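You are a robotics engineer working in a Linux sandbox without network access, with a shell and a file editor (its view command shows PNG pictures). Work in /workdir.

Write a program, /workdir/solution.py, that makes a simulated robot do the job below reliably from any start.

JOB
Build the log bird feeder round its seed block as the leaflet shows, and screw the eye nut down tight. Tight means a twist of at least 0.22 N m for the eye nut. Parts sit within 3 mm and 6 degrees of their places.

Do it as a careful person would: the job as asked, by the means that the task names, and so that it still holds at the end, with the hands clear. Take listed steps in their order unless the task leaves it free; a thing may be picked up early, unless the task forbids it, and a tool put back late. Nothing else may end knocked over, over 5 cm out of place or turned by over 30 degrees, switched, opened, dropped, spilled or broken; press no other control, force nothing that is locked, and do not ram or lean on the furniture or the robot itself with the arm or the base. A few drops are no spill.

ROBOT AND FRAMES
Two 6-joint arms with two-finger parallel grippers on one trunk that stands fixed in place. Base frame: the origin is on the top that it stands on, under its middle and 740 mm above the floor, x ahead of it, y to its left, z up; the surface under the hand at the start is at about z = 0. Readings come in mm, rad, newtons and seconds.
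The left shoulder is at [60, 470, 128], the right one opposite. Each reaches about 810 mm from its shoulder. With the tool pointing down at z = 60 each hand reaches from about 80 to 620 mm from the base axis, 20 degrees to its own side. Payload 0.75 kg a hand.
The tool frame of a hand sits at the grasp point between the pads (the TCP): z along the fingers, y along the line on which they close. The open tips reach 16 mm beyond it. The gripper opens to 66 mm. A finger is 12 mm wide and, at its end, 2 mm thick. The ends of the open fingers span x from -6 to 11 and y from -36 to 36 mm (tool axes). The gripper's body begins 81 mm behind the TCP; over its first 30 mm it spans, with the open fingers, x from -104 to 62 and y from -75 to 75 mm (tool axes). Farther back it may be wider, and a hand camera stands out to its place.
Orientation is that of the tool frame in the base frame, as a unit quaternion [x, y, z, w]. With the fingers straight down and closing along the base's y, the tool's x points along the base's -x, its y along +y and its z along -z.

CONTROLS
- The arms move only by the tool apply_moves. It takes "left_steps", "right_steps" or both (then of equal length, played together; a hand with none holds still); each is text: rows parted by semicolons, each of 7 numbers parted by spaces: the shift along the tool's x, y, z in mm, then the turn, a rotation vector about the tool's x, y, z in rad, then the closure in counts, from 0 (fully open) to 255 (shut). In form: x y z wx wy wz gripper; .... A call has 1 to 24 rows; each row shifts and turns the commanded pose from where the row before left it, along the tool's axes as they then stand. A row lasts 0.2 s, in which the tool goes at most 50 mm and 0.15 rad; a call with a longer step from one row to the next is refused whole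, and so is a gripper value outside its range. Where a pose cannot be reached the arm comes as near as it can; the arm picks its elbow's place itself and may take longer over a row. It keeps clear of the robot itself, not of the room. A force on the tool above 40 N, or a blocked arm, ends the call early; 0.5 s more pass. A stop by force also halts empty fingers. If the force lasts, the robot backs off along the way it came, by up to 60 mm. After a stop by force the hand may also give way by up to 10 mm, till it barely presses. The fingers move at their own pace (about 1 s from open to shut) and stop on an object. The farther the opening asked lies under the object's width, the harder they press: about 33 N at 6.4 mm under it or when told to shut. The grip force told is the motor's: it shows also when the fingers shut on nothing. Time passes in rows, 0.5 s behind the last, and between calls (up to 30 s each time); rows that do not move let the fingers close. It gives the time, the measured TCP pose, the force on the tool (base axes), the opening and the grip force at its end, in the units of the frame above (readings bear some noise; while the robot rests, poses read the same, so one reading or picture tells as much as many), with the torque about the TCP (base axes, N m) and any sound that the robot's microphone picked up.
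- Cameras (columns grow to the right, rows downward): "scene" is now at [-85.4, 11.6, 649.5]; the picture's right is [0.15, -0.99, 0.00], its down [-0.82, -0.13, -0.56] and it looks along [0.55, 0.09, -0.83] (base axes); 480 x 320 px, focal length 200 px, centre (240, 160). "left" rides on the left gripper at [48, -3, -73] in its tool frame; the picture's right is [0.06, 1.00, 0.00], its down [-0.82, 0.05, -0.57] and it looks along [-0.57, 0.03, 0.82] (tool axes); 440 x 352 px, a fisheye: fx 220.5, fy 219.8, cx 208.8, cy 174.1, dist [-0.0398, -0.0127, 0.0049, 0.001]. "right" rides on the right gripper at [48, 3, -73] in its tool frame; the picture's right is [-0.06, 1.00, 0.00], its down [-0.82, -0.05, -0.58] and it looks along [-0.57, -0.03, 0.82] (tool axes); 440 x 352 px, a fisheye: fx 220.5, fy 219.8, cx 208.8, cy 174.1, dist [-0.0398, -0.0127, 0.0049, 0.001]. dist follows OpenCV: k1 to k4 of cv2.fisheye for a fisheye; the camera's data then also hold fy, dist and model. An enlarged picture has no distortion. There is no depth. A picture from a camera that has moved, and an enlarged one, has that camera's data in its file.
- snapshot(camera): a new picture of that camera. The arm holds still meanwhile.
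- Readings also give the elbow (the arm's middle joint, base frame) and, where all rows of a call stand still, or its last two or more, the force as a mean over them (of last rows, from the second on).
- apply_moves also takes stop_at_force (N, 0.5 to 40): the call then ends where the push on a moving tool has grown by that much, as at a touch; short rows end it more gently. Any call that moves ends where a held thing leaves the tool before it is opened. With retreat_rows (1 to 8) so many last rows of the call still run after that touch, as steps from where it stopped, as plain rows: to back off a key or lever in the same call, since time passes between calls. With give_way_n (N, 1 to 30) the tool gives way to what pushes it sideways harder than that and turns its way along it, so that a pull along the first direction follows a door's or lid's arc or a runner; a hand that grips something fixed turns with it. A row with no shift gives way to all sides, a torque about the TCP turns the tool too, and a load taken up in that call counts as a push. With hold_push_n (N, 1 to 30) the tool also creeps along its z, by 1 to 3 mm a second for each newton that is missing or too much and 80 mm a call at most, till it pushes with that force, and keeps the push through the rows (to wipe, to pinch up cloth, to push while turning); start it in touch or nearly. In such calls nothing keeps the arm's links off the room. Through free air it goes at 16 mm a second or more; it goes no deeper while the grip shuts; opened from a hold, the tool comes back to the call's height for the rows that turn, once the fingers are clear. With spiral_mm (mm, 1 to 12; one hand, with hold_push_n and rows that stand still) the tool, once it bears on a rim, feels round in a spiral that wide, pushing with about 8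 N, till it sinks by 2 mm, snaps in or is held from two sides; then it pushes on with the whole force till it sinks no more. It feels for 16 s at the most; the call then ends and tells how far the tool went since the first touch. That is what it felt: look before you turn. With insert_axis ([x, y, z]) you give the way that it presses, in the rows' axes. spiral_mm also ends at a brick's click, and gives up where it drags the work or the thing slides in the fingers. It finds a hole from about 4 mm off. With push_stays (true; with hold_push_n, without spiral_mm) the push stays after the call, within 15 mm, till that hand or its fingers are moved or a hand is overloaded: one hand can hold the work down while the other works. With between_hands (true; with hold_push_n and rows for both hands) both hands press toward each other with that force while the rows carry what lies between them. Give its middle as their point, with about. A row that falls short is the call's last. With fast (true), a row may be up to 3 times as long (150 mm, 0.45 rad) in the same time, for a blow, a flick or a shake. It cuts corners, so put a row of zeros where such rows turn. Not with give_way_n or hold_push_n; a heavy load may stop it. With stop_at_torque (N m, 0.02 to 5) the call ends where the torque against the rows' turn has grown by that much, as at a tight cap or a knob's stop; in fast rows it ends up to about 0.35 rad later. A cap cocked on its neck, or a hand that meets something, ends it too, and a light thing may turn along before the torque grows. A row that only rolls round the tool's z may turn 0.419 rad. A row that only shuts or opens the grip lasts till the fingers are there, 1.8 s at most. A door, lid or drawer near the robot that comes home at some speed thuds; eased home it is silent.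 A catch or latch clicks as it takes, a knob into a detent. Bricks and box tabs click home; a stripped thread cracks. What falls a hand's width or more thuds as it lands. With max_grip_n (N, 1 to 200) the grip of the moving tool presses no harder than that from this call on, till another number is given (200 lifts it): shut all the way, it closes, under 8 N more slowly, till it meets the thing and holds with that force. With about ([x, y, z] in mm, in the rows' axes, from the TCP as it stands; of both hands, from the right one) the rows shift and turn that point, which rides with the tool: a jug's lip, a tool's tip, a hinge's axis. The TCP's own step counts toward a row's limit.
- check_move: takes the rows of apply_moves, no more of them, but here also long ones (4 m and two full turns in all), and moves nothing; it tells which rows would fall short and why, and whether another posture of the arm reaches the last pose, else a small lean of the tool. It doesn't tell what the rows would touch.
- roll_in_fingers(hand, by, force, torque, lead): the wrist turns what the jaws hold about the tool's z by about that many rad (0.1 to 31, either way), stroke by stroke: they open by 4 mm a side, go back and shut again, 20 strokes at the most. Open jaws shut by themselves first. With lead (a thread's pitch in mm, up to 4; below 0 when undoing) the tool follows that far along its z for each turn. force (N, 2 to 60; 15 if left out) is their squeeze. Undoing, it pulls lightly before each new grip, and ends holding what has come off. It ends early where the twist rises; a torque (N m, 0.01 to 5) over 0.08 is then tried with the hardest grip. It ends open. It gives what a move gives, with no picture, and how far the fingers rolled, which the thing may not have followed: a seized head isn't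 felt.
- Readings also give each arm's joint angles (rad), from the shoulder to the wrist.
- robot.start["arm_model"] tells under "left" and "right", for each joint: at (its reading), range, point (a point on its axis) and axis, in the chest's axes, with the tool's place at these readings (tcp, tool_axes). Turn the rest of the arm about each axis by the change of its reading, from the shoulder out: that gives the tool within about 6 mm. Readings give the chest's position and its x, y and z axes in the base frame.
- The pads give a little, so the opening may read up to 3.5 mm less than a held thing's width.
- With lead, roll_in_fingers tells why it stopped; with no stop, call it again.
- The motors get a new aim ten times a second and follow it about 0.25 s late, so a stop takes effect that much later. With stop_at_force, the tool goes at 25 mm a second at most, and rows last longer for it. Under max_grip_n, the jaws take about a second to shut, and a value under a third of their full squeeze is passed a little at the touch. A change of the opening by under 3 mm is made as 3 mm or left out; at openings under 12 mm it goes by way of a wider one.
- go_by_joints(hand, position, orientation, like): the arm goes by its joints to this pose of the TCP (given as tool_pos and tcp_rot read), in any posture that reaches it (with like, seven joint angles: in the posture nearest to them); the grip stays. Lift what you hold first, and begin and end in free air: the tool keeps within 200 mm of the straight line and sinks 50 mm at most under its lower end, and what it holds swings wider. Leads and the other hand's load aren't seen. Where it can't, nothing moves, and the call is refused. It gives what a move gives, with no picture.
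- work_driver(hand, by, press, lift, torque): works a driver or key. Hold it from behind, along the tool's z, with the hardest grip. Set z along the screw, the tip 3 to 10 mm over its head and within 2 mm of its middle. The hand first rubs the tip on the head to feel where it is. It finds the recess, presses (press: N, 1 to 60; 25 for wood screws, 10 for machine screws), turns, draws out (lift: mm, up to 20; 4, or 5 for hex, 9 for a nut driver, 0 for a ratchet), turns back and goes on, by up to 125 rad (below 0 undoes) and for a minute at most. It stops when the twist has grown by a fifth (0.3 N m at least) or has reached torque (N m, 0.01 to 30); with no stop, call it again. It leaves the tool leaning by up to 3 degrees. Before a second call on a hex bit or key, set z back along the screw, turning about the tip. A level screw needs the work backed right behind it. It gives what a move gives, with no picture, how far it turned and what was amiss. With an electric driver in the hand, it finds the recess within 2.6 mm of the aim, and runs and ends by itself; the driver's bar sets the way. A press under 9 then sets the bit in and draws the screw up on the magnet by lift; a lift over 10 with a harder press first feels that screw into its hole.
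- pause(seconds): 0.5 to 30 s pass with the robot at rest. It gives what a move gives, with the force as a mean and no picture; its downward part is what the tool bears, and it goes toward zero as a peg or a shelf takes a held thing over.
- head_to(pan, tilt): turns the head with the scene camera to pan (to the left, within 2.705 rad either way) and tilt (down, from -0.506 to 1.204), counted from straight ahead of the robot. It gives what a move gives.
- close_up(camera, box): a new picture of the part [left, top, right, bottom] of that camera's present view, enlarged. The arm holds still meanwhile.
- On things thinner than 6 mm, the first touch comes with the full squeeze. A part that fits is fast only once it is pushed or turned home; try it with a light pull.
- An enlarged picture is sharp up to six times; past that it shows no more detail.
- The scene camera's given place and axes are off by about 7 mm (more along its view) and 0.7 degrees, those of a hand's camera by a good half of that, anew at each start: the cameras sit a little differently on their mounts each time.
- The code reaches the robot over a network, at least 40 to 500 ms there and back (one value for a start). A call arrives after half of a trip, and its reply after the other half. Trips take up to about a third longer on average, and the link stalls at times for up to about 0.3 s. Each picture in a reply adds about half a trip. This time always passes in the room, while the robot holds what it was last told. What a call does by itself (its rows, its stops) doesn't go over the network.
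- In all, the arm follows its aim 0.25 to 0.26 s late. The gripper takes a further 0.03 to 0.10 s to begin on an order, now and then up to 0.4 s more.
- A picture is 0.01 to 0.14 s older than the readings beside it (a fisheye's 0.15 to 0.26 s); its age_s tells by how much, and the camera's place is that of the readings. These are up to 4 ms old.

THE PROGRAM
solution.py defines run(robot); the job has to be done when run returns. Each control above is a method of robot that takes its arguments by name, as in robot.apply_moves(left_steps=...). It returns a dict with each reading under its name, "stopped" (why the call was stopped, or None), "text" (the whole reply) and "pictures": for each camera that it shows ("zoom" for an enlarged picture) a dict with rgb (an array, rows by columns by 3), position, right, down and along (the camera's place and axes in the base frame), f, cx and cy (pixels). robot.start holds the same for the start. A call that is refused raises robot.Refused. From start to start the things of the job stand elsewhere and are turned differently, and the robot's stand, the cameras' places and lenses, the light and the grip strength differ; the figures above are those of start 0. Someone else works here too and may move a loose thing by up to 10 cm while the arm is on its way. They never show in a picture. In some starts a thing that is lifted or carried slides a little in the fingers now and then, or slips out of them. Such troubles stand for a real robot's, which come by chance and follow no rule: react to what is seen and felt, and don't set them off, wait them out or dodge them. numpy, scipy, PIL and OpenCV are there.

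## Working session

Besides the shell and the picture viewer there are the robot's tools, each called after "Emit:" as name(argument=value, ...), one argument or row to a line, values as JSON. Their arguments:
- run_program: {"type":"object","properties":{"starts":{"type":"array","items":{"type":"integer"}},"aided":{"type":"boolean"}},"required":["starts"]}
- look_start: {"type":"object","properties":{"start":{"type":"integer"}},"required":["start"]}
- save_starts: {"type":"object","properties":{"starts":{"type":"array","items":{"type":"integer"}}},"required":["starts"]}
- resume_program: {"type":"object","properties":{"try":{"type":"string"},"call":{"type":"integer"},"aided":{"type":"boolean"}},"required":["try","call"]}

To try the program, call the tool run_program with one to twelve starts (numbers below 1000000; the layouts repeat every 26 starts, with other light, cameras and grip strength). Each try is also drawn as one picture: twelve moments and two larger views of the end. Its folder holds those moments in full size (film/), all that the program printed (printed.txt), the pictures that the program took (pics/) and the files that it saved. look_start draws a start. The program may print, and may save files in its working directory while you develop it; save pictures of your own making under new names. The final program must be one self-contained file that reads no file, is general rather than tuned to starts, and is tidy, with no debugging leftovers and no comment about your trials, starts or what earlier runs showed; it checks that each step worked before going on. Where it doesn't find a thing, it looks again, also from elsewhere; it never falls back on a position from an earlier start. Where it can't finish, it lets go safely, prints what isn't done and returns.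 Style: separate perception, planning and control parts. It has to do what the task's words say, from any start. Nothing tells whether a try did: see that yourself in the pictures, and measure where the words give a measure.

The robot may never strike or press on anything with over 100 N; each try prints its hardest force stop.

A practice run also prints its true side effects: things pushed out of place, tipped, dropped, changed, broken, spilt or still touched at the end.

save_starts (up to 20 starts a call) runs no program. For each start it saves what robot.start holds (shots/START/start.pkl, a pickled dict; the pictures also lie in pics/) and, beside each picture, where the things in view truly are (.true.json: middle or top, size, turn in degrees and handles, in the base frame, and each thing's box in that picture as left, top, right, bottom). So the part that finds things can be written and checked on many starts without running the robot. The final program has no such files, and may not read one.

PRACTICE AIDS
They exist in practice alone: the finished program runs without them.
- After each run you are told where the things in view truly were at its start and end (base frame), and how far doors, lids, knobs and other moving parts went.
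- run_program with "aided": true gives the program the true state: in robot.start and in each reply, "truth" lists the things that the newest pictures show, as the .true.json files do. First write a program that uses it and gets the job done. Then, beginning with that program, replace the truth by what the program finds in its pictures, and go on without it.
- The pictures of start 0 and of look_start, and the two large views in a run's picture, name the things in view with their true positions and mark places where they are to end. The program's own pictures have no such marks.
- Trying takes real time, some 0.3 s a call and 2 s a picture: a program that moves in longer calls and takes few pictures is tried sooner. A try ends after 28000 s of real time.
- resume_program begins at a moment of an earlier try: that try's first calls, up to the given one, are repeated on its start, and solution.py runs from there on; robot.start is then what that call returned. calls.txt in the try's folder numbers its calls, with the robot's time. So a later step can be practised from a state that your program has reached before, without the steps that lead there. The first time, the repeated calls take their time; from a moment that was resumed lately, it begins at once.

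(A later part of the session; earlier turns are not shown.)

```bash
cd /workdir; cat src/h_control.py; cat exp/dbg.py
```

```text
# ======================================================================================
# Control: the arms
# ======================================================================================

SHUT = 255


class Trouble(Exception):
    """A step has not worked out."""


class Slip(Trouble):
    """The held part has left the fingers of an arm."""

    def __init__(self, arm):
        super().__init__(f'a part has slipped from the {arm.side} hand')
        self.arm = arm


class Drift:
    """Where the hand truly is for given joint readings, as learnt from looks.

    The state is an offset for each joint, a shift and a turn of the arm's foot, and a twist
    of the hand that holds only near the posture of the last look.
    """

    NEAR = np.diag([1.5] * 3 + [0.006] * 3) ** 2

    def __init__(self, plain):
        self.plain, self.link = plain, copy.copy(plain)
        self.state, self.last = np.zeros(18), np.zeros(6)
        self.covariance = np.diag([0.03] * 6 + [7.0] * 3 + [0.012] * 3 + [0.0] * 6) ** 2
        self.covariance[12:, 12:] = self.NEAR

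    def _kept(self, joints):
        return np.exp(-np.linalg.norm((joints - self.last) * (2, 2, 2, 1, 1, 0.5)) ** 2)

    def hand(self, joints):
        return nudge(self.link.tool(joints), self._kept(joints) * self.state[12:])

    def posture(self, hand):
        near = self._kept(self.link.postures(hand)[0]) * self.state[12:]
        return self.link.postures(nudge(hand, -near))[0]

    def _foresee(self, joints):
        """The hand's twist for each of the state's numbers, and the state's covariance, in this posture."""
        foot = np.eye(6)
        foot[:3, 3:] = np.cross(np.eye(3), self.link.tool(joints)[:3, 3] - self.link.shoulder).T
        keep = np.concatenate([np.ones(12), np.full(6, min(self._kept(joints), 0.95))])
        covariance = self.covariance * np.outer(keep, keep)
        covariance[12:, 12:] += (1 - keep[-1] ** 2) * self.NEAR
        return np.hstack([self.link.jacobian(joints), foot, np.eye(6)]), covariance

    def doubt(self, joints):
        """The covariance of the hand's pose."""
        basis, covariance = self._foresee(joints)
        return basis @ covariance @ basis.T

    def learn(self, joints, hand, doubt):
        """Take in a look that has put the hand at this pose, and has left this doubt."""
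        basis, covariance = self._foresee(joints)
        before = basis @ covariance @ basis.T
        gain = covariance @ basis.T @ np.linalg.inv(before)
        error = offset(hand, self.hand(joints))
        self.state[12:] *= self._kept(joints)
        self.state += gain @ error
        self.covariance, self.last = covariance - gain @ (before - doubt) @ gain.T, joints
        self.link.zero = self.state[:6].copy()
        self.link.shoulder, self.link.lean = self.plain.shoulder + self.state[6:9], rotation(self.state[9:12])
        self.state[12:] = offset(hand, self.link.tool(joints))


class Play:
    """How far each joint's command must lead it: by its sag, and by its friction in the way that it goes."""

    SCATTER = np.array([1.6, 2.2, 2.8, 3.3, 3.0, 3.3]) / 1000
    LEAST_MOVE = np.array([0.9, 0.9, 1.0, 2.4, 1.8, 3.5]) / 1000

    def __init__(self):
        self.state = np.array([[0, -12, -2, 0, -3, 0], [2.5, 14, 6, 2.5, 2.5, 3]]).T / 1000
        self.covariance = np.array([np.diag([0.012, 0.4 * friction]) ** 2 for friction in self.state[:, 1]])
        self.way = np.zeros(6)

    @property
    def sag(self):
        return self.state[:, 0]

    def loosen(self, change):
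        """Allow for a change of the load that the joints bear."""
        self.covariance[:, 0, 0] += (change * np.array([0.15, 1, 1, 0.8, 0.6, 0.4])) ** 2

    def commands(self, start, postures):
        """Commands for these postures. A joint that need not move is left in the middle of its play."""
        self.way, commands = np.zeros(6), []
        for posture in postures:
            moves = np.abs(posture - start) > self.LEAST_MOVE
            self.way, start = np.where(moves, np.sign(posture - start), self.way), np.where(moves, posture, start)
            commands.append(start + self.sag + self.way * self.state[:, 1])
        return np.array(commands)

    def learn(self, start, goal, end):
        """Take in where the joints have come to rest after a move through free air."""
        self.loosen(0.0007 + 0.012 * min(np.abs(goal - start).max(), 1.0))
        error = goal - end + 0.002 * self.way * (np.abs(end - start) < 0.0005)
        for k in np.flatnonzero((self.way != 0) | (np.abs(error) > 0.005)):
            basis = np.array([1, self.way[k] or -np.sign(error[k])])
            spread = self.covariance[k] @ basis
            gain = spread / (basis @ spread + self.SCATTER[k] ** 2)
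            self.state[k] += gain * (error[k] + (self.way[k] - basis[1]) * self.state[k, 1])
            self.covariance[k] += np.diag([0, 0.0002 ** 2]) - np.outer(gain, spread)


class TwistGauge:
    """Tells the twist on a turned nut from the joints' friction, which shows in the same reading.

    The friction is what was read on earlier strokes, with the hand at about the same heading.
    """

    def __init__(self):
        self.headings, self.readings = [], []

    def twist(self, hand, torque):
        now = heading(hand[:3, 2])
        near = [reading for at, reading in zip(self.headings, self.readings) if abs(wrapped(at - now)) < 15]
        self.headings.append(now)
        self.readings.append(torque[2])
        return torque[2] - (np.median(near) if len(near) > 2 else 0.4)


class Arm:
    """One arm: the bodies that stand for it, and its moves. Poses are true ones, not readings."""

    def __init__(self, rig, side):
        self.rig, self.side = rig, side
        start = rig.robot.start
        self.plain = Linkage(start['arm_model'][side], start['chest position'])
        self.drift = Drift(self.plain)
        self.link = self.drift.link
        self.hand = Body(np.eye(4))
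        self.held, self.width, self.closure = None, 0.0, 0
        self.play = Play()
        self.read(start)
        self.aim, self.aim_known, self.weight = self.plain.tool(self.joints), False, 0.0
        reading = pose(start[side + '_tool_pos'], Rotation.from_quat(start[side + '_tcp_rot']).as_matrix())
        self.camera = Camera(inverse(reading) @ given_pose(start['pictures'][side]), self.hand)

    def read(self, reply):
        self.joints = np.array(reply[self.side + '_joint angles'])[Linkage.REAL]
        self.opening, self.torque = reply[self.side + '_opening'], reply.get(self.side + '_torque')
        self.hand.pose = self.drift.hand(self.joints)
        self.bodies = gripper_bodies(self.hand, self.opening) + limb_bodies(self.link, self.joints)
        self.tips, self.roots, self.palm = self.bodies[:2], self.bodies[2:4], self.bodies[4]

    def load(self):
        """The dots of what the hand holds, in its own frame; or None."""
        return self.held and carry(self.held.local, self.held.kind.dots)

    def bodies_at(self, hand, opening):
        return gripper_bodies(Body(hand), opening) + limb_bodies(self.link, self.drift.posture(hand))

    def _rows(self, aims):
        """Rows that take the commanded pose through these poses, split where a step is too long."""
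        rows = []
        for aim in aims:
            distance, angle = apart(aim, self.aim)
            count = int(max(distance / 48, angle / 8.3)) + 1
            start, twist = self.aim, offset(aim, self.aim)
            for k in range(1, count + 1):
                target = nudge(start, twist * k / count)
                step, self.aim = inverse(self.aim) @ target, target
                rows.append(' '.join(f'{value:.5f}' for value in [*step[:3, 3], *rotvec(step)]) + f' {self.closure}')
        return rows

    def send(self, aims, **options):
        """Play the rows for these commanded poses."""
        rows = self._rows(aims)
        for first in range(0, len(rows), 24):
            self._heed(self.rig.call('apply_moves', **{self.side + '_steps': ';'.join(rows[first:first + 24])}, **options))

    def lose_aim(self):
        self.aim, self.aim_known, self.weight = self.plain.tool(self.joints + self.play.sag), False, 0.0

    def renew_aim(self, aim=None):
        """In free air, make the commanded pose known again: where the hand is, or at a new aim."""
        aim = self.plain.tool(self.joints + self.play.sag) if aim is None else aim
        like = np.zeros(7)
        like[Linkage.REAL] = self.plain.postures(aim)[0]
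        reply = self.rig.call('go_by_joints', hand=self.side, position=aim[:3, 3].tolist(),
                              orientation=Rotation.from_matrix(aim[:3, :3]).as_quat().tolist(), like=like.tolist())
        self.aim, self.aim_known = aim, True
        self._heed(reply)

    def _heed(self, reply):
        """Raise the trouble, if any, that the reply to a move tells of."""
        stopped = reply['stopped'] or ''
        if stopped:
            self.lose_aim()
        if self.held and ('left the tool' in stopped or self.opening < self.width - 5.5):
            raise Slip(self)
        if stopped:
            raise Trouble(f'the {self.side} arm was stopped: {stopped}')

    def _paced(self, postures, pace):
        """Postures for the rows of a move along these, at up to pace mm a row, gentle at both ends."""
        places = carry(self.plain.tool(postures), [(0, 0, 0), (0, 0, -200), (150, 0, 0)])
        steps = np.maximum(np.linalg.norm(np.diff(places, axis=0), axis=2).max(axis=1),
                           200 * np.abs(np.diff(postures, axis=0)).max(axis=1))
        along = np.concatenate([[0], np.cumsum(steps + 1e-6)])
        count = int(along[-1] / pace + min(along[-1] / 8, 2.5)) + 1
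        speeds = np.minimum(np.minimum(np.arange(count), np.arange(count)[::-1]) + 1, 3)
        at = along[-1] * np.cumsum(speeds) / speeds.sum()
        return np.column_stack([np.interp(at, along, column) for column in postures.T])

    def follow(self, postures, pace=30.0, free=True):
        """Move through these postures. In free air, learn from where the joints come to rest."""
        start, goal = self.joints, postures[-1]
        aims = shift(z=-self.weight) @ self.plain.tool(self.play.commands(start, self._paced(np.vstack([start, postures]), pace)))
        self.send([*aims, aims[-1]])
        if free and np.abs(goal - self.joints).max() > 0.07:
            self.lose_aim()
            raise Trouble(f'the {self.side} arm has fallen short')
        if free:
            self.play.learn(start, goal, self.joints)

    def trace(self, poses, pace=15.0, free=True):
        """Move the hand through these poses."""
        self.follow(np.array([self.drift.posture(p) for p in poses]), pace, free)

    def glide(self, goal, pace=15.0, within=None, free=True):
        """Move the hand straight to a pose, and then correct it till it is within so many mm."""
        self.trace(line(self.hand.pose, goal)[1:], pace, free)
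        if within:
            self.settle(goal, within)

    def settle(self, goal, within, marks=((0, 0, 0), (0, 0, -40), (0, 40, 0))):
        """Correct the hand till some points of it are within so many mm across, and twice that in height."""
        for attempt in range(10):
            error = (carry(goal, marks) - carry(self.hand.pose, marks)) * (1, 1, 0.5)
            if np.linalg.norm(error, axis=1).max() < within * (1 + attempt / 10):
                return
            self.trace([goal])

    def travel(self, goal, space, pace=None):
        """Take the hand to a pose by a free path."""
        if not self.aim_known:
            self.renew_aim()
        corners = Path(self.link, self.joints, self.drift.posture(goal), self.opening, space, self.load()).find()
        if corners is None:
            raise Trouble(f'no free path for the {self.side} arm')
        self.follow(np.vstack([np.linspace(a, b, 20)[1:] for a, b in zip(corners, corners[1:])]), pace or (25.0 if self.held else 35.0))

    def bear_down(self, weight):
        """Aim so many mm below the hand's way from now on: each mm presses with about 0.4 N."""
        change, self.weight = weight - self.weight, weight
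        if change:
            self.send([shift(z=-change * share) @ self.aim for share in (0.5, 1.0)])

    def spread(self, opening):
        """Set the fingers so far apart."""
        self.closure = int(round(SHUT * (1 - np.clip(opening / FULL_OPENING, 0, 1))))
        self.send([self.aim] * 2)

    def let_go(self, room):
        """Open the fingers so much wider than the held part, and return that part."""
        part, self.held = self.held, None
        self.spread(self.width + room)
        return part

    def squeeze(self, force):
        self.closure = SHUT
        self.send([self.aim] * 3, max_grip_n=force)


class Rig:
    """The robot with its two arms, whose bodies follow every reply."""

    def __init__(self, robot):
        self.robot = robot
        self.arms = [Arm(self, 'left'), Arm(self, 'right')]

    def call(self, control, **arguments):
        try:
            reply = getattr(self.robot, control)(**arguments)
        except self.robot.Refused as refusal:
            raise Trouble(f'{control} was refused: {refusal}') from refusal
        for arm in self.arms:
            if arm.side + '_joint angles' in reply:
                arm.read(reply)
        return reply

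    def other(self, arm):
        return self.arms[arm is self.arms[0]]

    def bodies(self):
        return [body for arm in self.arms for body in arm.bodies]


import pickle,time,traceback,io,zlib,base64,sys,builtins
np.set_printoptions(precision=1,suppress=True,linewidth=250)
DBG=dict(n=0,calls=0,t=0,t0=time.time(),truth={},job=None,floor=None)
def log(*a):
    with open('log.txt','a') as f: builtins.print(*a,file=f)
def print(*a):
    builtins.print('c%d'%DBG['calls'],*a);log('PRINT c%d'%DBG['calls'],*a)
    if sys.exc_info()[0] and not isinstance(sys.exc_info()[1],Trouble): log(traceback.format_exc())
def P6(p): return np.r_[p[:3,3],Rotation.from_matrix(p[:3,:3]).as_euler('ZYX',degrees=True)]
def D6(a,b): return offset(a,b)*[1,1,1,57.3,57.3,57.3]
def overlay(view,bodies,blockers=(),S=2):
    im=cv2.resize(view.rgb[:,:,::-1].clip(0,255).astype(np.uint8),None,fx=S,fy=S,interpolation=cv2.INTER_CUBIC)
    tr=Trace(view,list(bodies),[*bodies,*[b for b in blockers if b not in bodies]])
    if len(tr.local):
        tr.scan(3);e,m=tr.match(tr.points(),1.2)
        for p,a,s,mm in zip(tr.pixels,tr.across,tr.span,m):
            t=a[::-1]*(1,-1)*s*0.25
            cv2.line(im,tuple((((p-t+.5)*S-.5)*16).astype(int)),tuple((((p+t+.5)*S-.5)*16).astype(int)),(255,255,0) if mm>0.4 else (255,0,255),1,cv2.LINE_AA,4)
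    return im
TNAME={'floor':'feeder floor','log':'notched log','gable':'gable','seed block':'seed block','roof':'feeder roof','collar':'copper collar','eye nut':'eye nut'}
def true_of(part):
    """my error against the truth, both relative to the floor"""
    w=DBG['job'].world;f=DBG['floor']
    if f is None or part.kind.name not in TNAME: return ''
    yaw=heading(w.floor.pose[:3,0]);ty=yaw+wrapped(f['yaw']-yaw,90)
    into=w.floor.pose@inverse(shift(*f['centre'][:2])@turn(Z,ty))
    T=[(np.linalg.norm(carry(into,t['centre'])-part.middle),k,t) for k,t in enumerate(DBG['truth']) if t['name']==TNAME[part.kind.name]]
    if not T: return 'T none'
    t=min(T)[2];my=heading(part.pose[:3,0])+(90 if part.kind is ROOF else 0)
    return 'Terr %s yaw %.0f tilt %.0f/%s'%(part.middle-carry(into,t['centre']),wrapped(my-yaw-t['yaw']+ty,180),tilt_of(part.pose[:3,2]),t.get('tilt'))
def wrap(cls,name,before=None,after=None):
    old=getattr(cls,name)
    def new(self,*a,**k):
        if before: before(self,*a,**k)
        r=old(self,*a,**k)
        if after: after(r,self,*a,**k)
        return r
    setattr(cls,name,new)
_look=Eyes.look
def look(self,arm,target=None,**k):
    DBG['n']+=1;n=DBG['n'];_run=Fit.run;last=[]
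    open('look_%03d.bin'%n,'wb').write(freeze(DBG['job'],(arm,target,k)))
    def run(f,s):
        _run(f,s)
        if not last:
            seen=list(dict.fromkeys(p for _,B,_ in f.sights for p in B));f.txt='share %.2f/%d'%f.support(*seen)
            f.txt+=''.join(' %.2f/%d'%f.support(p) for p in (target,arm.held) if p in seen)
            f.views=[(v,B,bl) for v,B,bl in f.sights if B]
        last.append(f);return f
    Fit.run=run;before=arm.drift.hand(arm.joints);held=arm.held and arm.held.local;fl=self.world.floor.pose;tp=target and target.pose;DBG['rec']=''
    try: return _look(self,arm,target,**k)
    finally:
        Fit.run=_run;f=last[0] if last else None
        for i,(v,B,bl) in enumerate(f.views if f else ()):
            cv2.imwrite(f'L{n:03d}_{i}.jpg',overlay(v,B+(arm.tips if v.parent is arm.camera else []),bl,1.5),[cv2.IMWRITE_JPEG_QUALITY,85])
        log(f"  L{n} c{DBG['calls']} {arm.side[0]}",f and f.txt,'hand',D6(arm.hand.pose,before),*(['held',D6(arm.held.local,held)] if held is not None else []),
            *(['tgt',D6(target.pose,tp)] if target else []),'fl',D6(self.world.floor.pose,fl)[[0,1,5]],true_of(target or arm.held) if target or arm.held else '',DBG['rec'])
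Eyes.look=look
_slide=best_slide
def best_slide(view,bodies,*a):
    r=_slide(view,bodies,*a);DBG['rec']=DBG.get('rec','')+' slide %.2f'%r[1]+(str(D6(r[0],bodies[0].pose)) if r[1]>0.05 else '');return r
_bestfit=best_fit
def best_fit(s,part,starts,b):
    p=part.pose;r=_bestfit(s,part,starts,b);DBG['rec']+=' BEST %s %.2f'%(D6(part.pose,p),r[0]);return r
_call=Rig.call
def call(self,c,**k):
    r=_call(self,c,**k);DBG['calls']+=1;DBG['t']=r.get('t',DBG['t']);DBG['last']=r
    if r.get('pictures') and 'truth' in r and (c=='snapshot' or not DBG['truth']): DBG['truth']=r['truth']
    for t in r.get('truth',()) if c in('snapshot','close_up') else ():
        if t['name']=='feeder floor': DBG['floor']=t
    with open('replies.pkl','ab') as f: pickle.dump((DBG['calls'],c,k,{a:b for a,b in r.items() if a!='pictures' and (a!='truth' or c in('snapshot','close_up'))}),f)
    if r['stopped'] or any(w in r['text'].lower() for w in ('sound','short','thud','click','crack')): log('  !!',DBG['calls'],c,r['stopped'],'|',' / '.join(l for l in r['text'].split('\n') if not l.startswith(('left','right','t:','chest','head p','stopped','truth')))[:300])
    return r
Rig.call=call
wrap(Arm,'squeeze',after=lambda r,s,f:log('  grip',s.side,s.opening,DBG['last'][s.side+'_finger_force']))
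def show(w):
    log(' | '.join(p.kind.name[-4:]+'?'*(not p.sure)+str(P6(p.pose).round(0).astype(int).tolist()).replace(', ',',') for p in w.parts if p.parent is None))
_pano=Eyes._panorama
def pano(self): DBG['pano']=_pano(self);return DBG['pano']
Eyes._panorama=pano
def surveyed(r,s):
    show(s.world);v=DBG['pano'];cv2.imwrite('S%04d.jpg'%DBG['calls'],overlay(v,[p for p in s.world.parts],s.blockers(v),1),[cv2.IMWRITE_JPEG_QUALITY,85])
def presurvey(s): log('survey c',DBG['calls']);open('survey_%04d.bin'%DBG['calls'],'wb').write(freeze(DBG['job'],None))
wrap(Eyes,'first_survey',after=surveyed);wrap(Eyes,'survey',presurvey,surveyed)
def preexplore(s,arm,kind,place): log('explore',kind.name,place,arm.side,P6(arm.hand.pose));open('explore_%04d.bin'%DBG['calls'],'wb').write(freeze(DBG['job'],(arm,kind,place)))
wrap(Eyes,'explore',preexplore,lambda r,s,arm,kind,place:log('  ->',[(P6(p.pose),p.sure) for p in s.world.loose(kind) if np.linalg.norm(p.middle-place)<100 or kind.count==1]))
wrap(Eyes,'judge',after=lambda r,s,arm,p:log('    judged',p.kind.name,p.sure,'%.2f'%r[0],D6(r[1],p.local),true_seat(p)))
def true_seat(p): return 'SEAT '+true_of(p)
wrap(Hands,'take',lambda s,g:log('take',g.part.kind.name,'cost %.1f'%g.cost,g.arm.side,P6(g.part.pose),P6(g.part.pose@g.tool),'w',g.width))
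wrap(Hands,'hand_over',lambda s,a,p,g:log('hand-over',P6(p),'cost %.1f'%g.cost,'w',g.width))
wrap(Hands,'put_down',lambda s,a,p:log('put down',P6(p)))
wrap(Hands,'perch',lambda s,c:log('perch',P6(c.pose)))
wrap(Hands,'withdraw',after=None)
wrap(Hands,'misfit',after=lambda r,s,*a:log('    misfit',sys._getframe(2).f_code.co_name,np.round(r,1).tolist()))
wrap(Job,'check',lambda s,p:log('check',p.kind.name))
TW=[]
wrap(TwistGauge,'twist',after=lambda r,*a:TW.append(round(float(r),2)))
def stroked(r,s,nut): log('stroke',TW,'z %.1f'%nut.local[2,3],'floor',P6(s.world.floor.pose)[[0,1,3]],[(t['centre'],t['yaw']) for t in DBG['truth'] if t['name'] in('eye nut','feeder floor')]);TW.clear()
wrap(Hands,'stroke',after=stroked)
def _names():
    d={}
    for k,v in list(globals().items()):
        if isinstance(v,(type,Kind,Shape)) and getattr(v,'__module__',__name__)==__name__: d[k]=v
        if isinstance(v,Kind): d[k+'.shape']=v.shape
    for s in (-1,1): d[f'TIPS{s}']=TIPS[s];d[f'ROOTS{s}']=ROOTS[s]
    return d
def freeze(J,extra):
    ids={id(v):k for k,v in _names().items()};ids[id(J.rig.robot)]='robot'
    for b in [*J.world.parts,*J.rig.bodies()]:
        if b.stamp is not None: ids[id(b.stamp)]='none'
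    for a in ('rgb','smooth','colour'):
        if getattr(J.eyes.wide,a,None) is not None: ids[id(getattr(J.eyes.wide,a))]='none'
    class P(pickle.Pickler):
        def persistent_id(s,o): return ids.get(id(o))
    f=io.BytesIO();P(f).dump((J,extra,{k:DBG[k] for k in ('n','calls','t','floor')}));return zlib.compress(f.getvalue(),1)
def restore(robot,blob=None):
    names=_names();names['robot']=robot;names['none']=None
    class U(pickle.Unpickler):
        def persistent_load(s,k): return names[k]
    J,extra,d=U(io.BytesIO(zlib.decompress(blob or base64.b64decode(CHECKPOINT)))).load();DBG.update(d);DBG['job']=J
    return J,extra
def checkpoint(J):
    if J.world.floor: open('cp_%d.bin'%DBG['calls'],'wb').write(freeze(J,None))
    log('CP',DBG['calls'],'stage',J.stage(),'try',J.tries[J.stage()],'t',round(DBG['t']),'real',round(time.time()-DBG['t0']))
    if DBG.get('stop') and DBG['stop'](J): raise SystemExit
wrap(Job,'advance',checkpoint)
def run(robot):
    if 'CHECKPOINT' in globals(): job=restore(robot)[0];job.tries[job.stage()]-=1
    else: job=Job(robot)
    DBG['job']=job
    try: job.work()
    except SystemExit: pass
    except Exception: log(traceback.format_exc());builtins.print(traceback.format_exc()[-600:])
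    try: job.finish()
    except Exception: log(traceback.format_exc());builtins.print(traceback.format_exc()[-600:])
    print('t',round(DBG['t']),'real',round(time.time()-DBG['t0']))
```

```bash
cd /workdir; cat src/i_looks.py src/k_job.py
```

```text
# ======================================================================================
# Perception: looking through the robot's cameras
# ======================================================================================

class Eyes:
    """Takes pictures, and brings the world and the hands into line with them."""

    BARS = (0.72, 0.66, 0.6, 0.52)

    def __init__(self, rig, world):
        self.rig, self.world = rig, world
        self.head = self.wide = None

    def _picture(self, camera, box=None):
        if box is None:
            return self.rig.call('snapshot', camera=camera)['pictures'][camera]
        return self.rig.call('close_up', camera=camera, box=[int(edge) for edge in box])['pictures']['zoom']

    def _close_view(self, name, whole, centre, radius):
        """An enlarged view of a ball of space, from the camera that took the whole view."""
        middle = whole.project(centre)
        half = max(radius * whole.focal[0] / np.linalg.norm(centre - whole.position), 27)
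        half = np.minimum(np.array([1.5 if name == 'scene' else 1, 1]) * int(min(half, 130)), whole.size // 2)
        middle = np.clip(middle, half, whole.size - half).round()
        return View(self._picture(name, [*(middle - half), *(middle + half)]), whole.parent)

    def _panorama(self):
        """Six enlarged pictures of the table, joined into one view."""
        tile = np.array([3, 2]) * min(int(self.wide.focal[0] / 5), 53)
        top = self.wide.project(np.array([760.0, 0, 70]))[1]
        corner = np.clip([self.wide.size[0] / 2 - 1.5 * tile[0], top], 0, self.wide.size - tile * (3, 2)).astype(int)
        rows = [[self._picture('scene', [*(corner + tile * (i, j)), *(corner + tile * (i + 1, j + 1))])
                 for i in range(3)] for j in range(2)]
        joined = np.vstack([np.hstack([picture['rgb'] for picture in row]) for row in rows])
        return View(dict(rows[0][0], rgb=joined), self.head)

    def _robot_in(self, view):
        """The bodies of the robot that may show in a view."""
        own = [arm.palm for arm in self.rig.arms if view.rides_on(arm.hand)]
        return [body for body in self.rig.bodies() if body not in own]

    def blockers(self, view):
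        """All that may hide something from a view."""
        return [self.world.table, *self.world.parts, *self._robot_in(view)]

    def calibrate_hand(self, arm):
        """Find where the hand's camera sits, from the fingertips at several openings."""
        arm.camera.balance(self._picture(arm.side))
        sights = []
        for opening in (25.0, 45.0, FULL_OPENING):
            arm.spread(opening)
            view = View(self._picture(arm.side, (100, 80, 320, 300)), arm.camera)
            sights.append((view, arm.tips, arm.roots))
        Fit(sights, {arm.camera: information(4.0, 0.4)}).run((16, 12, 8, 5, 3, 2, 1, 1))

    def first_survey(self):
        """Find all things from the head; turn it and start anew while one of the fixtures is missing."""
        for pan, tilt in ((0.0, 0.9), (0.1, 0.82), (-0.1, 0.96)):
            self.rig.call('head_to', pan=pan, tilt=tilt)
            self._survey_anew()
            if not any(self.world.lacks(kind) for kind in FIXTURES):
                return
        if self.world.lacks(FLOOR):
            raise Trouble('the feeder floor is not in sight')

    def _survey_anew(self):
        """Set up the head camera by the things that stand on the table, and find the parts."""
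        world, picture = self.world, self._picture('scene')
        self.head = Camera(given_pose(picture))
        self.head.balance(picture)
        self.wide = View(picture, self.head)
        view = self._panorama()
        world.table, world.parts = find_table(self.wide), []
        if not world.discover(view, (RACK, FLOOR), self.rig.bodies(), (0.7, 0.6, 0.5)):
            return
        ahead = self.head.pose[:3, 2]
        along = shift(*(ahead * np.mean([part.position[2] for part in world.parts]) / -ahead[2]))
        for body in (self.head, *world.parts):
            body.pose = along @ body.pose
        self._settle(view, world.parts, [], information(12.0, 0.7))
        world.table = find_table(self.wide)
        for leaflet in world.discover(self.wide, (LEAFLET,), self.rig.bodies(), (0.75, 0.6, 0.4)):
            lower(leaflet, self.head.position, [])
        world.discover(view, KINDS[1:], self.rig.bodies(), self.BARS)
        for tray in world.of(PARTS_TRAY):
            if sum(carry(inverse(tray.pose), gable.position)[1] for gable in world.of(GABLE) if gable.pose[2, 2] > 0.9) > 0:
                tray.pose = tray.pose @ turn(Z, 180)
        self._settle(view, world.of(*KINDS[1:]), world.of(FLOOR, RACK, PARTS_TRAY), information(5.0, 0.5))
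        for part in world.of(LOG, GABLE, ROOF):
            part.sure = part.pose[2, 2] > 0.9 and part.position[2] > DIM['rail_top'] + 5

    def _settle(self, view, parts, grounds, head_belief=None):
        """Put these parts down on the grounds, and fit them (and perhaps the head camera) to a view."""
        for part in sorted(parts, key=lambda part: part.kind not in FIXTURES):
            lower(part, view.position, grounds)
        free = {part: rest_belief(part.kind) for part in parts}
        if head_belief is not None:
            free[self.head] = head_belief
        Fit([(view, parts, self.blockers(view))], free).run((4.0, 2.0, 1.5))

    def _discover(self, view, kinds, bars):
        """Add and return the lacking parts of these kinds that a view shows."""
        grounds = [part for part in self.world.parts if part.sure and part.kind is not LEAFLET]
        found = self.world.discover(view, kinds, self._robot_in(view), bars)
        if found:
            self._settle(view, found, grounds)
        return found

    def survey(self):
        """From the head: follow the feeder if it has moved, forget what has gone and find what is lacking."""
        world, view = self.world, self._panorama()
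        parts, feeder = world.loose(), world.feeder()
        free = {part: rest_belief(part.kind, slip=3.0, swing=3.0) for part in (*parts, world.floor)}
        free[self.head] = information(2.5, 0.2)
        fit = Fit([(view, [*parts, *feeder, *world.of(RACK, PARTS_TRAY)], self.blockers(view))], free).run((4.0, 2.0, 1.5))
        gone = [part for part in parts if fit.support(part)[0] < 0.45 and fit.support(part)[1] > 0.8 * part.kind.size]
        share = fit.support(*feeder)[0]
        for part in gone:
            world.forget(part)
        if share < 0.55:
            self._follow_feeder(view, share)
        self._discover(view, [kind for kind in KINDS if kind not in FIXTURES], self.BARS)
        world.stale = False

    def _follow_feeder(self, view, share):
        """Seek the feeder round its last place; take the new place if more of its outline shows there."""
        feeder, blockers = self.world.feeder(), self.blockers(view)
        floor, before = feeder[0], feeder[0].pose
        floor.pose = best_slide(view, feeder, blockers, before, 112.0, 90.0)[0]
        fit = Fit([(view, feeder, blockers)], {floor: rest_belief(FLOOR)}).run((6.0, 3.0, 1.5))
        if fit.support(*feeder)[0] < share + 0.05:
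            floor.pose = before

    def explore(self, arm, kind, place):
        """From the hand: find parts of a kind anew round a place. Those that are near enough become sure."""
        world = self.world
        for part in world.loose(kind):
            if not part.sure and np.linalg.norm(part.middle - place) < 30:
                world.forget(part)
        self.look(arm)
        view = View(self._picture(arm.side), arm.camera)
        for part in self._discover(view, [kind], self.BARS[::3]):
            if np.linalg.norm(part.middle - place) < 50 + kind.size / 4:
                rolls = [turn(X, angle) for angle in range(15, 180, 15)] if kind is LOG else ()
                part.sure = self.look(arm, part, close=(part.middle, 0.6 * kind.size + 15), variants=rolls) > 0.5
                if not part.sure:
                    world.forget(part)

    def judge(self, arm, part):
        """Look at a part of the feeder, which becomes sure if it sits right; return its share and its pose on the floor."""
        seat, kind = part.local, part.kind
        variants = [turn(Z, angle) for angle in range(20, 180, 20)] if kind is NUT else ()
        share = self.look(arm, part, close=(part.middle, 45.0) if kind in (COLLAR, NUT) else None, variants=variants)
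        found, error = part.local, offset(part.local, seat)
        if kind is NUT:
            part.sure = share > 0.45
        else:
            part.sure = (share > 0.45 and np.linalg.norm(error[:2]) < 2.7 and abs(error[2]) < 2.5 + kind.drop
                         and np.linalg.norm(error[3:]) < 5 * DEG)
            part.local = seat
        return share, found

    def _sight(self, view):
        """The parts that lie in a view, with all that may hide them."""
        parts = [part for part in self.world.parts if part.kind is not LEAFLET
                 and view.shows(view.project(carry(part.pose, part.kind.dots))).any()]
        return view, parts, self.blockers(view)

    def _belief(self, part):
        """How firmly a part that is being worked on is taken to be where it was."""
        if part.parent is None:
            return rest_belief(part.kind, slip=4.0, swing=4.0)
        if part.parent is not self.world.floor:
            return information((1.5, 0.5, 1.5), (1.5, 3.0, 1.5), part.parent.pose)
        return information((0.3, 0.3, 1.0), (0.2, 0.2, 10.0)) if part.kind is NUT else information(2.0, 3.0)

    def look(self, arm, target=None, close=None, helper=None, head=None, variants=()):
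        """Fit the hand, what it holds, the feeder and the target to new pictures; tell what share of the target shows.

        close and head are balls (centre, radius) to enlarge in the hand's and the head's camera; helper
        is the other arm, whose camera then looks too; variants are other turns that the target may have.
        """
        world, arms = self.world, [arm, helper] if helper else [arm]
        wholes = [View(self._picture(each.side), each.camera) for each in arms]
        closes = [self._close_view(each.side, whole, *close) for each, whole in zip(arms, wholes) if close]
        sights = [self._sight(view) for view in wholes + closes]
        from_head = [self._sight(self._close_view('scene', self.wide, *head))] if head else []
        seen = list(dict.fromkeys(part for _, parts, _ in sights + from_head for part in parts))
        worked = [part for part in seen if part is target or any(part is each.held for each in self.rig.arms)]
        others = [part for part in world.loose() if part in seen and part is not target]
        free = {each.hand: np.linalg.inv(each.drift.doubt(each.joints)) for each in arms}
        free.update({part: information(2.0, 2.0) for part in others})
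        free[world.floor] = information((2.0, 2.0, 0.1), (0.1, 0.1, 0.7))
        free.update({part: self._belief(part) for part in worked})
        if head:
            free[self.head] = information(2.5, 0.2)
        for each, whole in zip(arms, wholes):
            self._swing_hand(each, whole, seen)
        fit = Fit(sights + from_head, free).run((8.0, 4.0, 2.0, 1.2))
        supports, (share, length) = {part: fit.support(part) for part in seen}, fit.support(*seen)
        fit.undo(others + [self.head] * bool(head))
        if share < 0.38 and length > 200:
            fit.undo(free)
            raise Trouble(f'the {arm.side} camera does not show things where they should be')
        for each in arms:
            each.drift.learn(each.joints, each.hand.pose, fit.covariance_of(each.hand))
        for part in others:
            if part.sure and supports[part][0] < 0.25 and supports[part][1] > 200:
                part.sure, world.stale = False, True
        for part in worked:
            if part.kind not in FIXTURES:
                supports[part] = self._reconsider(sights, part, supports[part], variants if part is target else ())
        if arm.held in seen and supports[arm.held][0] < 0.3 and supports[arm.held][1] > 200:
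            raise Trouble(f'the {arm.held.kind.name} has shifted in the fingers')
        return supports.get(target, (0.0,))[0]

    def _swing_hand(self, arm, view, seen):
        """Where the hand's lean is in much doubt, find it roughly by the colours."""
        doubt = np.sqrt(np.diag(arm.drift.doubt(arm.joints))[3:].sum()) / DEG
        resting = [part for part in seen if not part.rides_on(arm.hand)]
        if doubt > 1.5 and resting:
            wrist = carry(arm.hand.pose, -150 * Z)
            swing_into_place([view], arm.hand, wrist, resting, self.blockers(view), min(2.5 * doubt, 7.0))

    def _reconsider(self, sights, part, support, variants):
        """Try a fitted part also where it may have slid or been pushed to, and in other turns; return its support."""
        starts = [part.pose] + [part.pose @ variant for variant in variants]
        if part.parent in (None, self.world.floor):
            frame = pose(part.middle)
        else:
            frame = part.parent.pose @ turn(X, 90)
        if part.parent is not self.world.floor or part.kind.mouth is None:
            view, _, blockers = sights[0]
            reach, degrees = (15.0, 12.0) if support[0] > 0.5 else (24.0, 48.0)
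            elsewhere, gain = best_slide(view, [part], blockers, frame, reach, degrees)
            starts += [elsewhere] if gain > 0.05 else []
        return best_fit(sights, part, starts, self._belief(part)) if len(starts) > 1 else support


# ======================================================================================
# The job
# ======================================================================================

class Job:
    """Works through the leaflet's steps by what is known of the world, and recovers from troubles."""

    TRIES, STROKES = 12, 70

    def __init__(self, robot):
        self.rig, self.world = Rig(robot), World()
        self.eyes = Eyes(self.rig, self.world)
        self.hands = Hands(self.rig, self.world, self.eyes)
        self.tries, self.relaid = collections.Counter(), collections.Counter()
        self.upset, self.tight_strokes = False, 0

    def stage(self):
        """How many seats are still empty."""
        return sum(len(seats) for _, seats in self.world.open_steps())

    def holder(self):
        return next((arm for arm in self.rig.arms if arm.held), None)

    def done(self):
        """The nut is tight down on the collar; if it stands higher, it has to feel tight twice."""
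        if self.stage() or not self.tight_strokes:
            return False
        return self.tight_strokes > 1 or self.world.of(NUT)[0].local[2, 3] < NUT_DOWN + 3

    def work(self):
        while not self.done() and self.tries[self.stage()] < (self.TRIES if self.stage() else self.STROKES):
            self.tries[self.stage()] += 1
            self.attempt(self.advance)

    def attempt(self, action, *arguments):
        """Do something; a trouble is told and noted, for the next round to deal with."""
        try:
            action(*arguments)
        except (Trouble, ValueError) as trouble:
            print(f'Trouble: {trouble}')
            self.upset = True
            if isinstance(trouble, Slip) and trouble.arm.held:
                self.hands.lose(trouble.arm)

    def advance(self):
        """Put the next part in its place, or give the nut a stroke."""
        world = self.world
        if world.floor is None:
            self.begin()
        if self.upset:
            self.recover()
        if world.stale:
            self.survey()
        while not self.holder() and not all(part.sure for part in world.feeder()):
            self.check(next(part for part in world.feeder() if not part.sure))
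        if not self.stage():
            self.tight_strokes = self.tight_strokes + 1 if self.hands.stroke(world.of(NUT)[0]) else 0
            return
        kind, seats = world.open_steps()[0]
        if self.holder() and (self.holder().held.kind is not kind or self.tries[self.stage()] % 3 == 0):
            self.set_aside(self.holder())
        seat = max(seats, key=lambda seat: self.planner(kind, seat).hardness) if len(seats) > 1 else seats[0]
        self.deliver(self.holder() or self.fetch(kind, seat), seat)

    def begin(self):
        """Raise both hands out of the head camera's view, set up the cameras and find the parts."""
        for arm in self.rig.arms:
            if not arm.aim_known:
                arm.follow((arm.joints - 0.22 * np.eye(6)[1])[None], free=False)
                arm.renew_aim(self.hands.rest_pose(arm))
            self.eyes.calibrate_hand(arm)
        self.eyes.first_survey()
        for arm in self.rig.arms:
            side = np.sign(arm.link.shoulder[1])
            arm.travel(tool_at((400, side * 300, 230), -10, -side * 30), self.hands.space(arm))
            self.eyes.look(arm)

    def recover(self):
        """Get the hands clear. What they may have disturbed has to be looked at again."""
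        world = self.world
        if not self.holder() and any(np.linalg.norm((arm.hand.position - world.floor.position)[:2]) < 150 for arm in self.rig.arms):
            world.doubt_top()
        self.upset, world.stale = False, True
        for arm in sorted(self.rig.arms, key=lambda arm: bool(arm.held)):
            self.hands.withdraw(arm)

    def survey(self):
        for arm in sorted(self.rig.arms, key=lambda arm: bool(arm.held)):
            self.hands.park(arm)
        self.eyes.survey()

    def check(self, part):
        """Look at a part of the feeder from a few sides. If it lies askew it is laid again; if it has gone it is sought."""
        findings = []
        while len(findings) < 3 and not part.sure:
            arm = self.hands.view(part.middle, near(part.kind), part)
            findings.append(self.eyes.judge(arm, part) if arm else (0.4, part.local))
        share, found = max(findings, key=lambda finding: finding[0])
        if share < 0.4 and not part.sure:
            self.world.forget(part)
            self.world.doubt_top()
        elif not part.sure and part.kind is not NUT and self.relaid[self.stage()] < 2:
            self.relaid[self.stage()] += 1
            part.parent, part.local = None, self.world.floor.pose @ found
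        part.sure = True

    def locate(self, kind):
        """Look about till a loose part of this kind is known, and all such have been seen well."""
        world, places = self.world, None
        for _ in range(30):
            doubtful = [part for part in world.loose(kind) if not part.sure]
            if doubtful:
                self.explore(kind, doubtful[0].middle, near(kind), doubtful[0])
            elif world.loose(kind):
                return
            elif places is None:
                self.survey()
                places = search_places(world, kind)
            elif places:
                self.explore(kind, places.pop(0), 210.0)
        raise Trouble(f'no {kind.name} is to be found')

    def explore(self, kind, place, distance, part=None):
        arm = self.hands.view(place, distance, part)
        if arm:
            self.eyes.explore(arm, kind, place)
        elif part:
            self.world.forget(part)

    def planner(self, kind, seat):
        retry = max(self.tries[self.stage()] - 1, 0)
        return Planner(self.rig.arms, self.hands.obstacles(), kind, self.world.floor.pose @ seat, retry)

    def fetch(self, kind, seat):
        """Take up a part for this seat, first one that lies on the feeder; return the arm."""
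        world = self.world
        self.locate(kind)
        parts = [part for part in world.loose(kind) if np.linalg.norm((part.middle - world.floor.position)[:2]) < 80]
        parts = parts or world.loose(kind)
        if kind is COLLAR and parts[0].pose[2, 2] > 0.9 and parts[0].position[2] < DIM['rail_top'] - 3:
            self.hands.perch(parts[0])
        planner = self.planner(kind, seat)
        grip = planner.taking(parts) or planner.lifting(parts)
        if grip is None:
            parts[0].sure = False
            raise Trouble(f'no hand can take the {kind.name}')
        self.hands.take(grip)
        return grip.arm

    def deliver(self, arm, seat):
        """Seat the held part, handing it over first where that helps; if it cannot be seated as it is held, lay it down."""
        kind = arm.held.kind
        planner = self.planner(kind, seat)
        cost, place = planner.held_seating(arm)
        if cost > planner.HAND_OVER + planner.hardness:
            meeting = planner.meeting(arm, inverse(arm.held.local)[None], np.array([arm.width]), np.zeros(1))
            if meeting and meeting[2].cost < cost:
                self.hands.hand_over(arm, *meeting[1:])
                arm = meeting[2].arm
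                cost, place = planner.held_seating(arm)
        if not np.isfinite(cost):
            self.set_aside(arm, planner)
            return
        self.hands.park(self.rig.other(arm))
        put = self.hands.start_nut if kind is NUT else self.hands.lay if kind.mouth is None else self.hands.thread
        put(arm, seat @ inverse(planner.seat) @ place)

    def set_aside(self, arm, planner=None):
        """Lay the held part down; given a planner, if possible so that there is a way from there to its seat."""
        kind = arm.held.kind
        places = resting_places(arm, self.world.table, self.hands.obstacles(), self.hands.random)
        if not len(places):
            raise Trouble(f'there is no place to lay the {kind.name} down')
        self.hands.park(self.rig.other(arm))
        useful = (place for place in places if planner and planner.taking([Part(kind, place)]))
        self.hands.put_down(arm, next(useful, places[0]))

    def finish(self):
        """Lay down what is still held, take the hands clear and tell how things stand."""
        for arm in self.rig.arms if self.world.floor else ():
            self.attempt(self.hands.withdraw, arm)
            for _ in range(3):
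                if arm.held:
                    self.attempt(self.set_aside, arm)
            self.attempt(self.hands.park, arm)
        lacking = [f'{len(seats)} x {kind.name}' for kind, seats in self.world.open_steps()]
        if lacking:
            print('Not done. Still to be put in place: ' + ', '.join(lacking) + '; then the eye nut has to be tightened.')
        else:
            print('The feeder is built and the eye nut is tight.' if self.done() else 'Not done: the eye nut is not tight.')


def run(robot):
    job = Job(robot)
    try:
        job.work()
    finally:
        job.finish()
```

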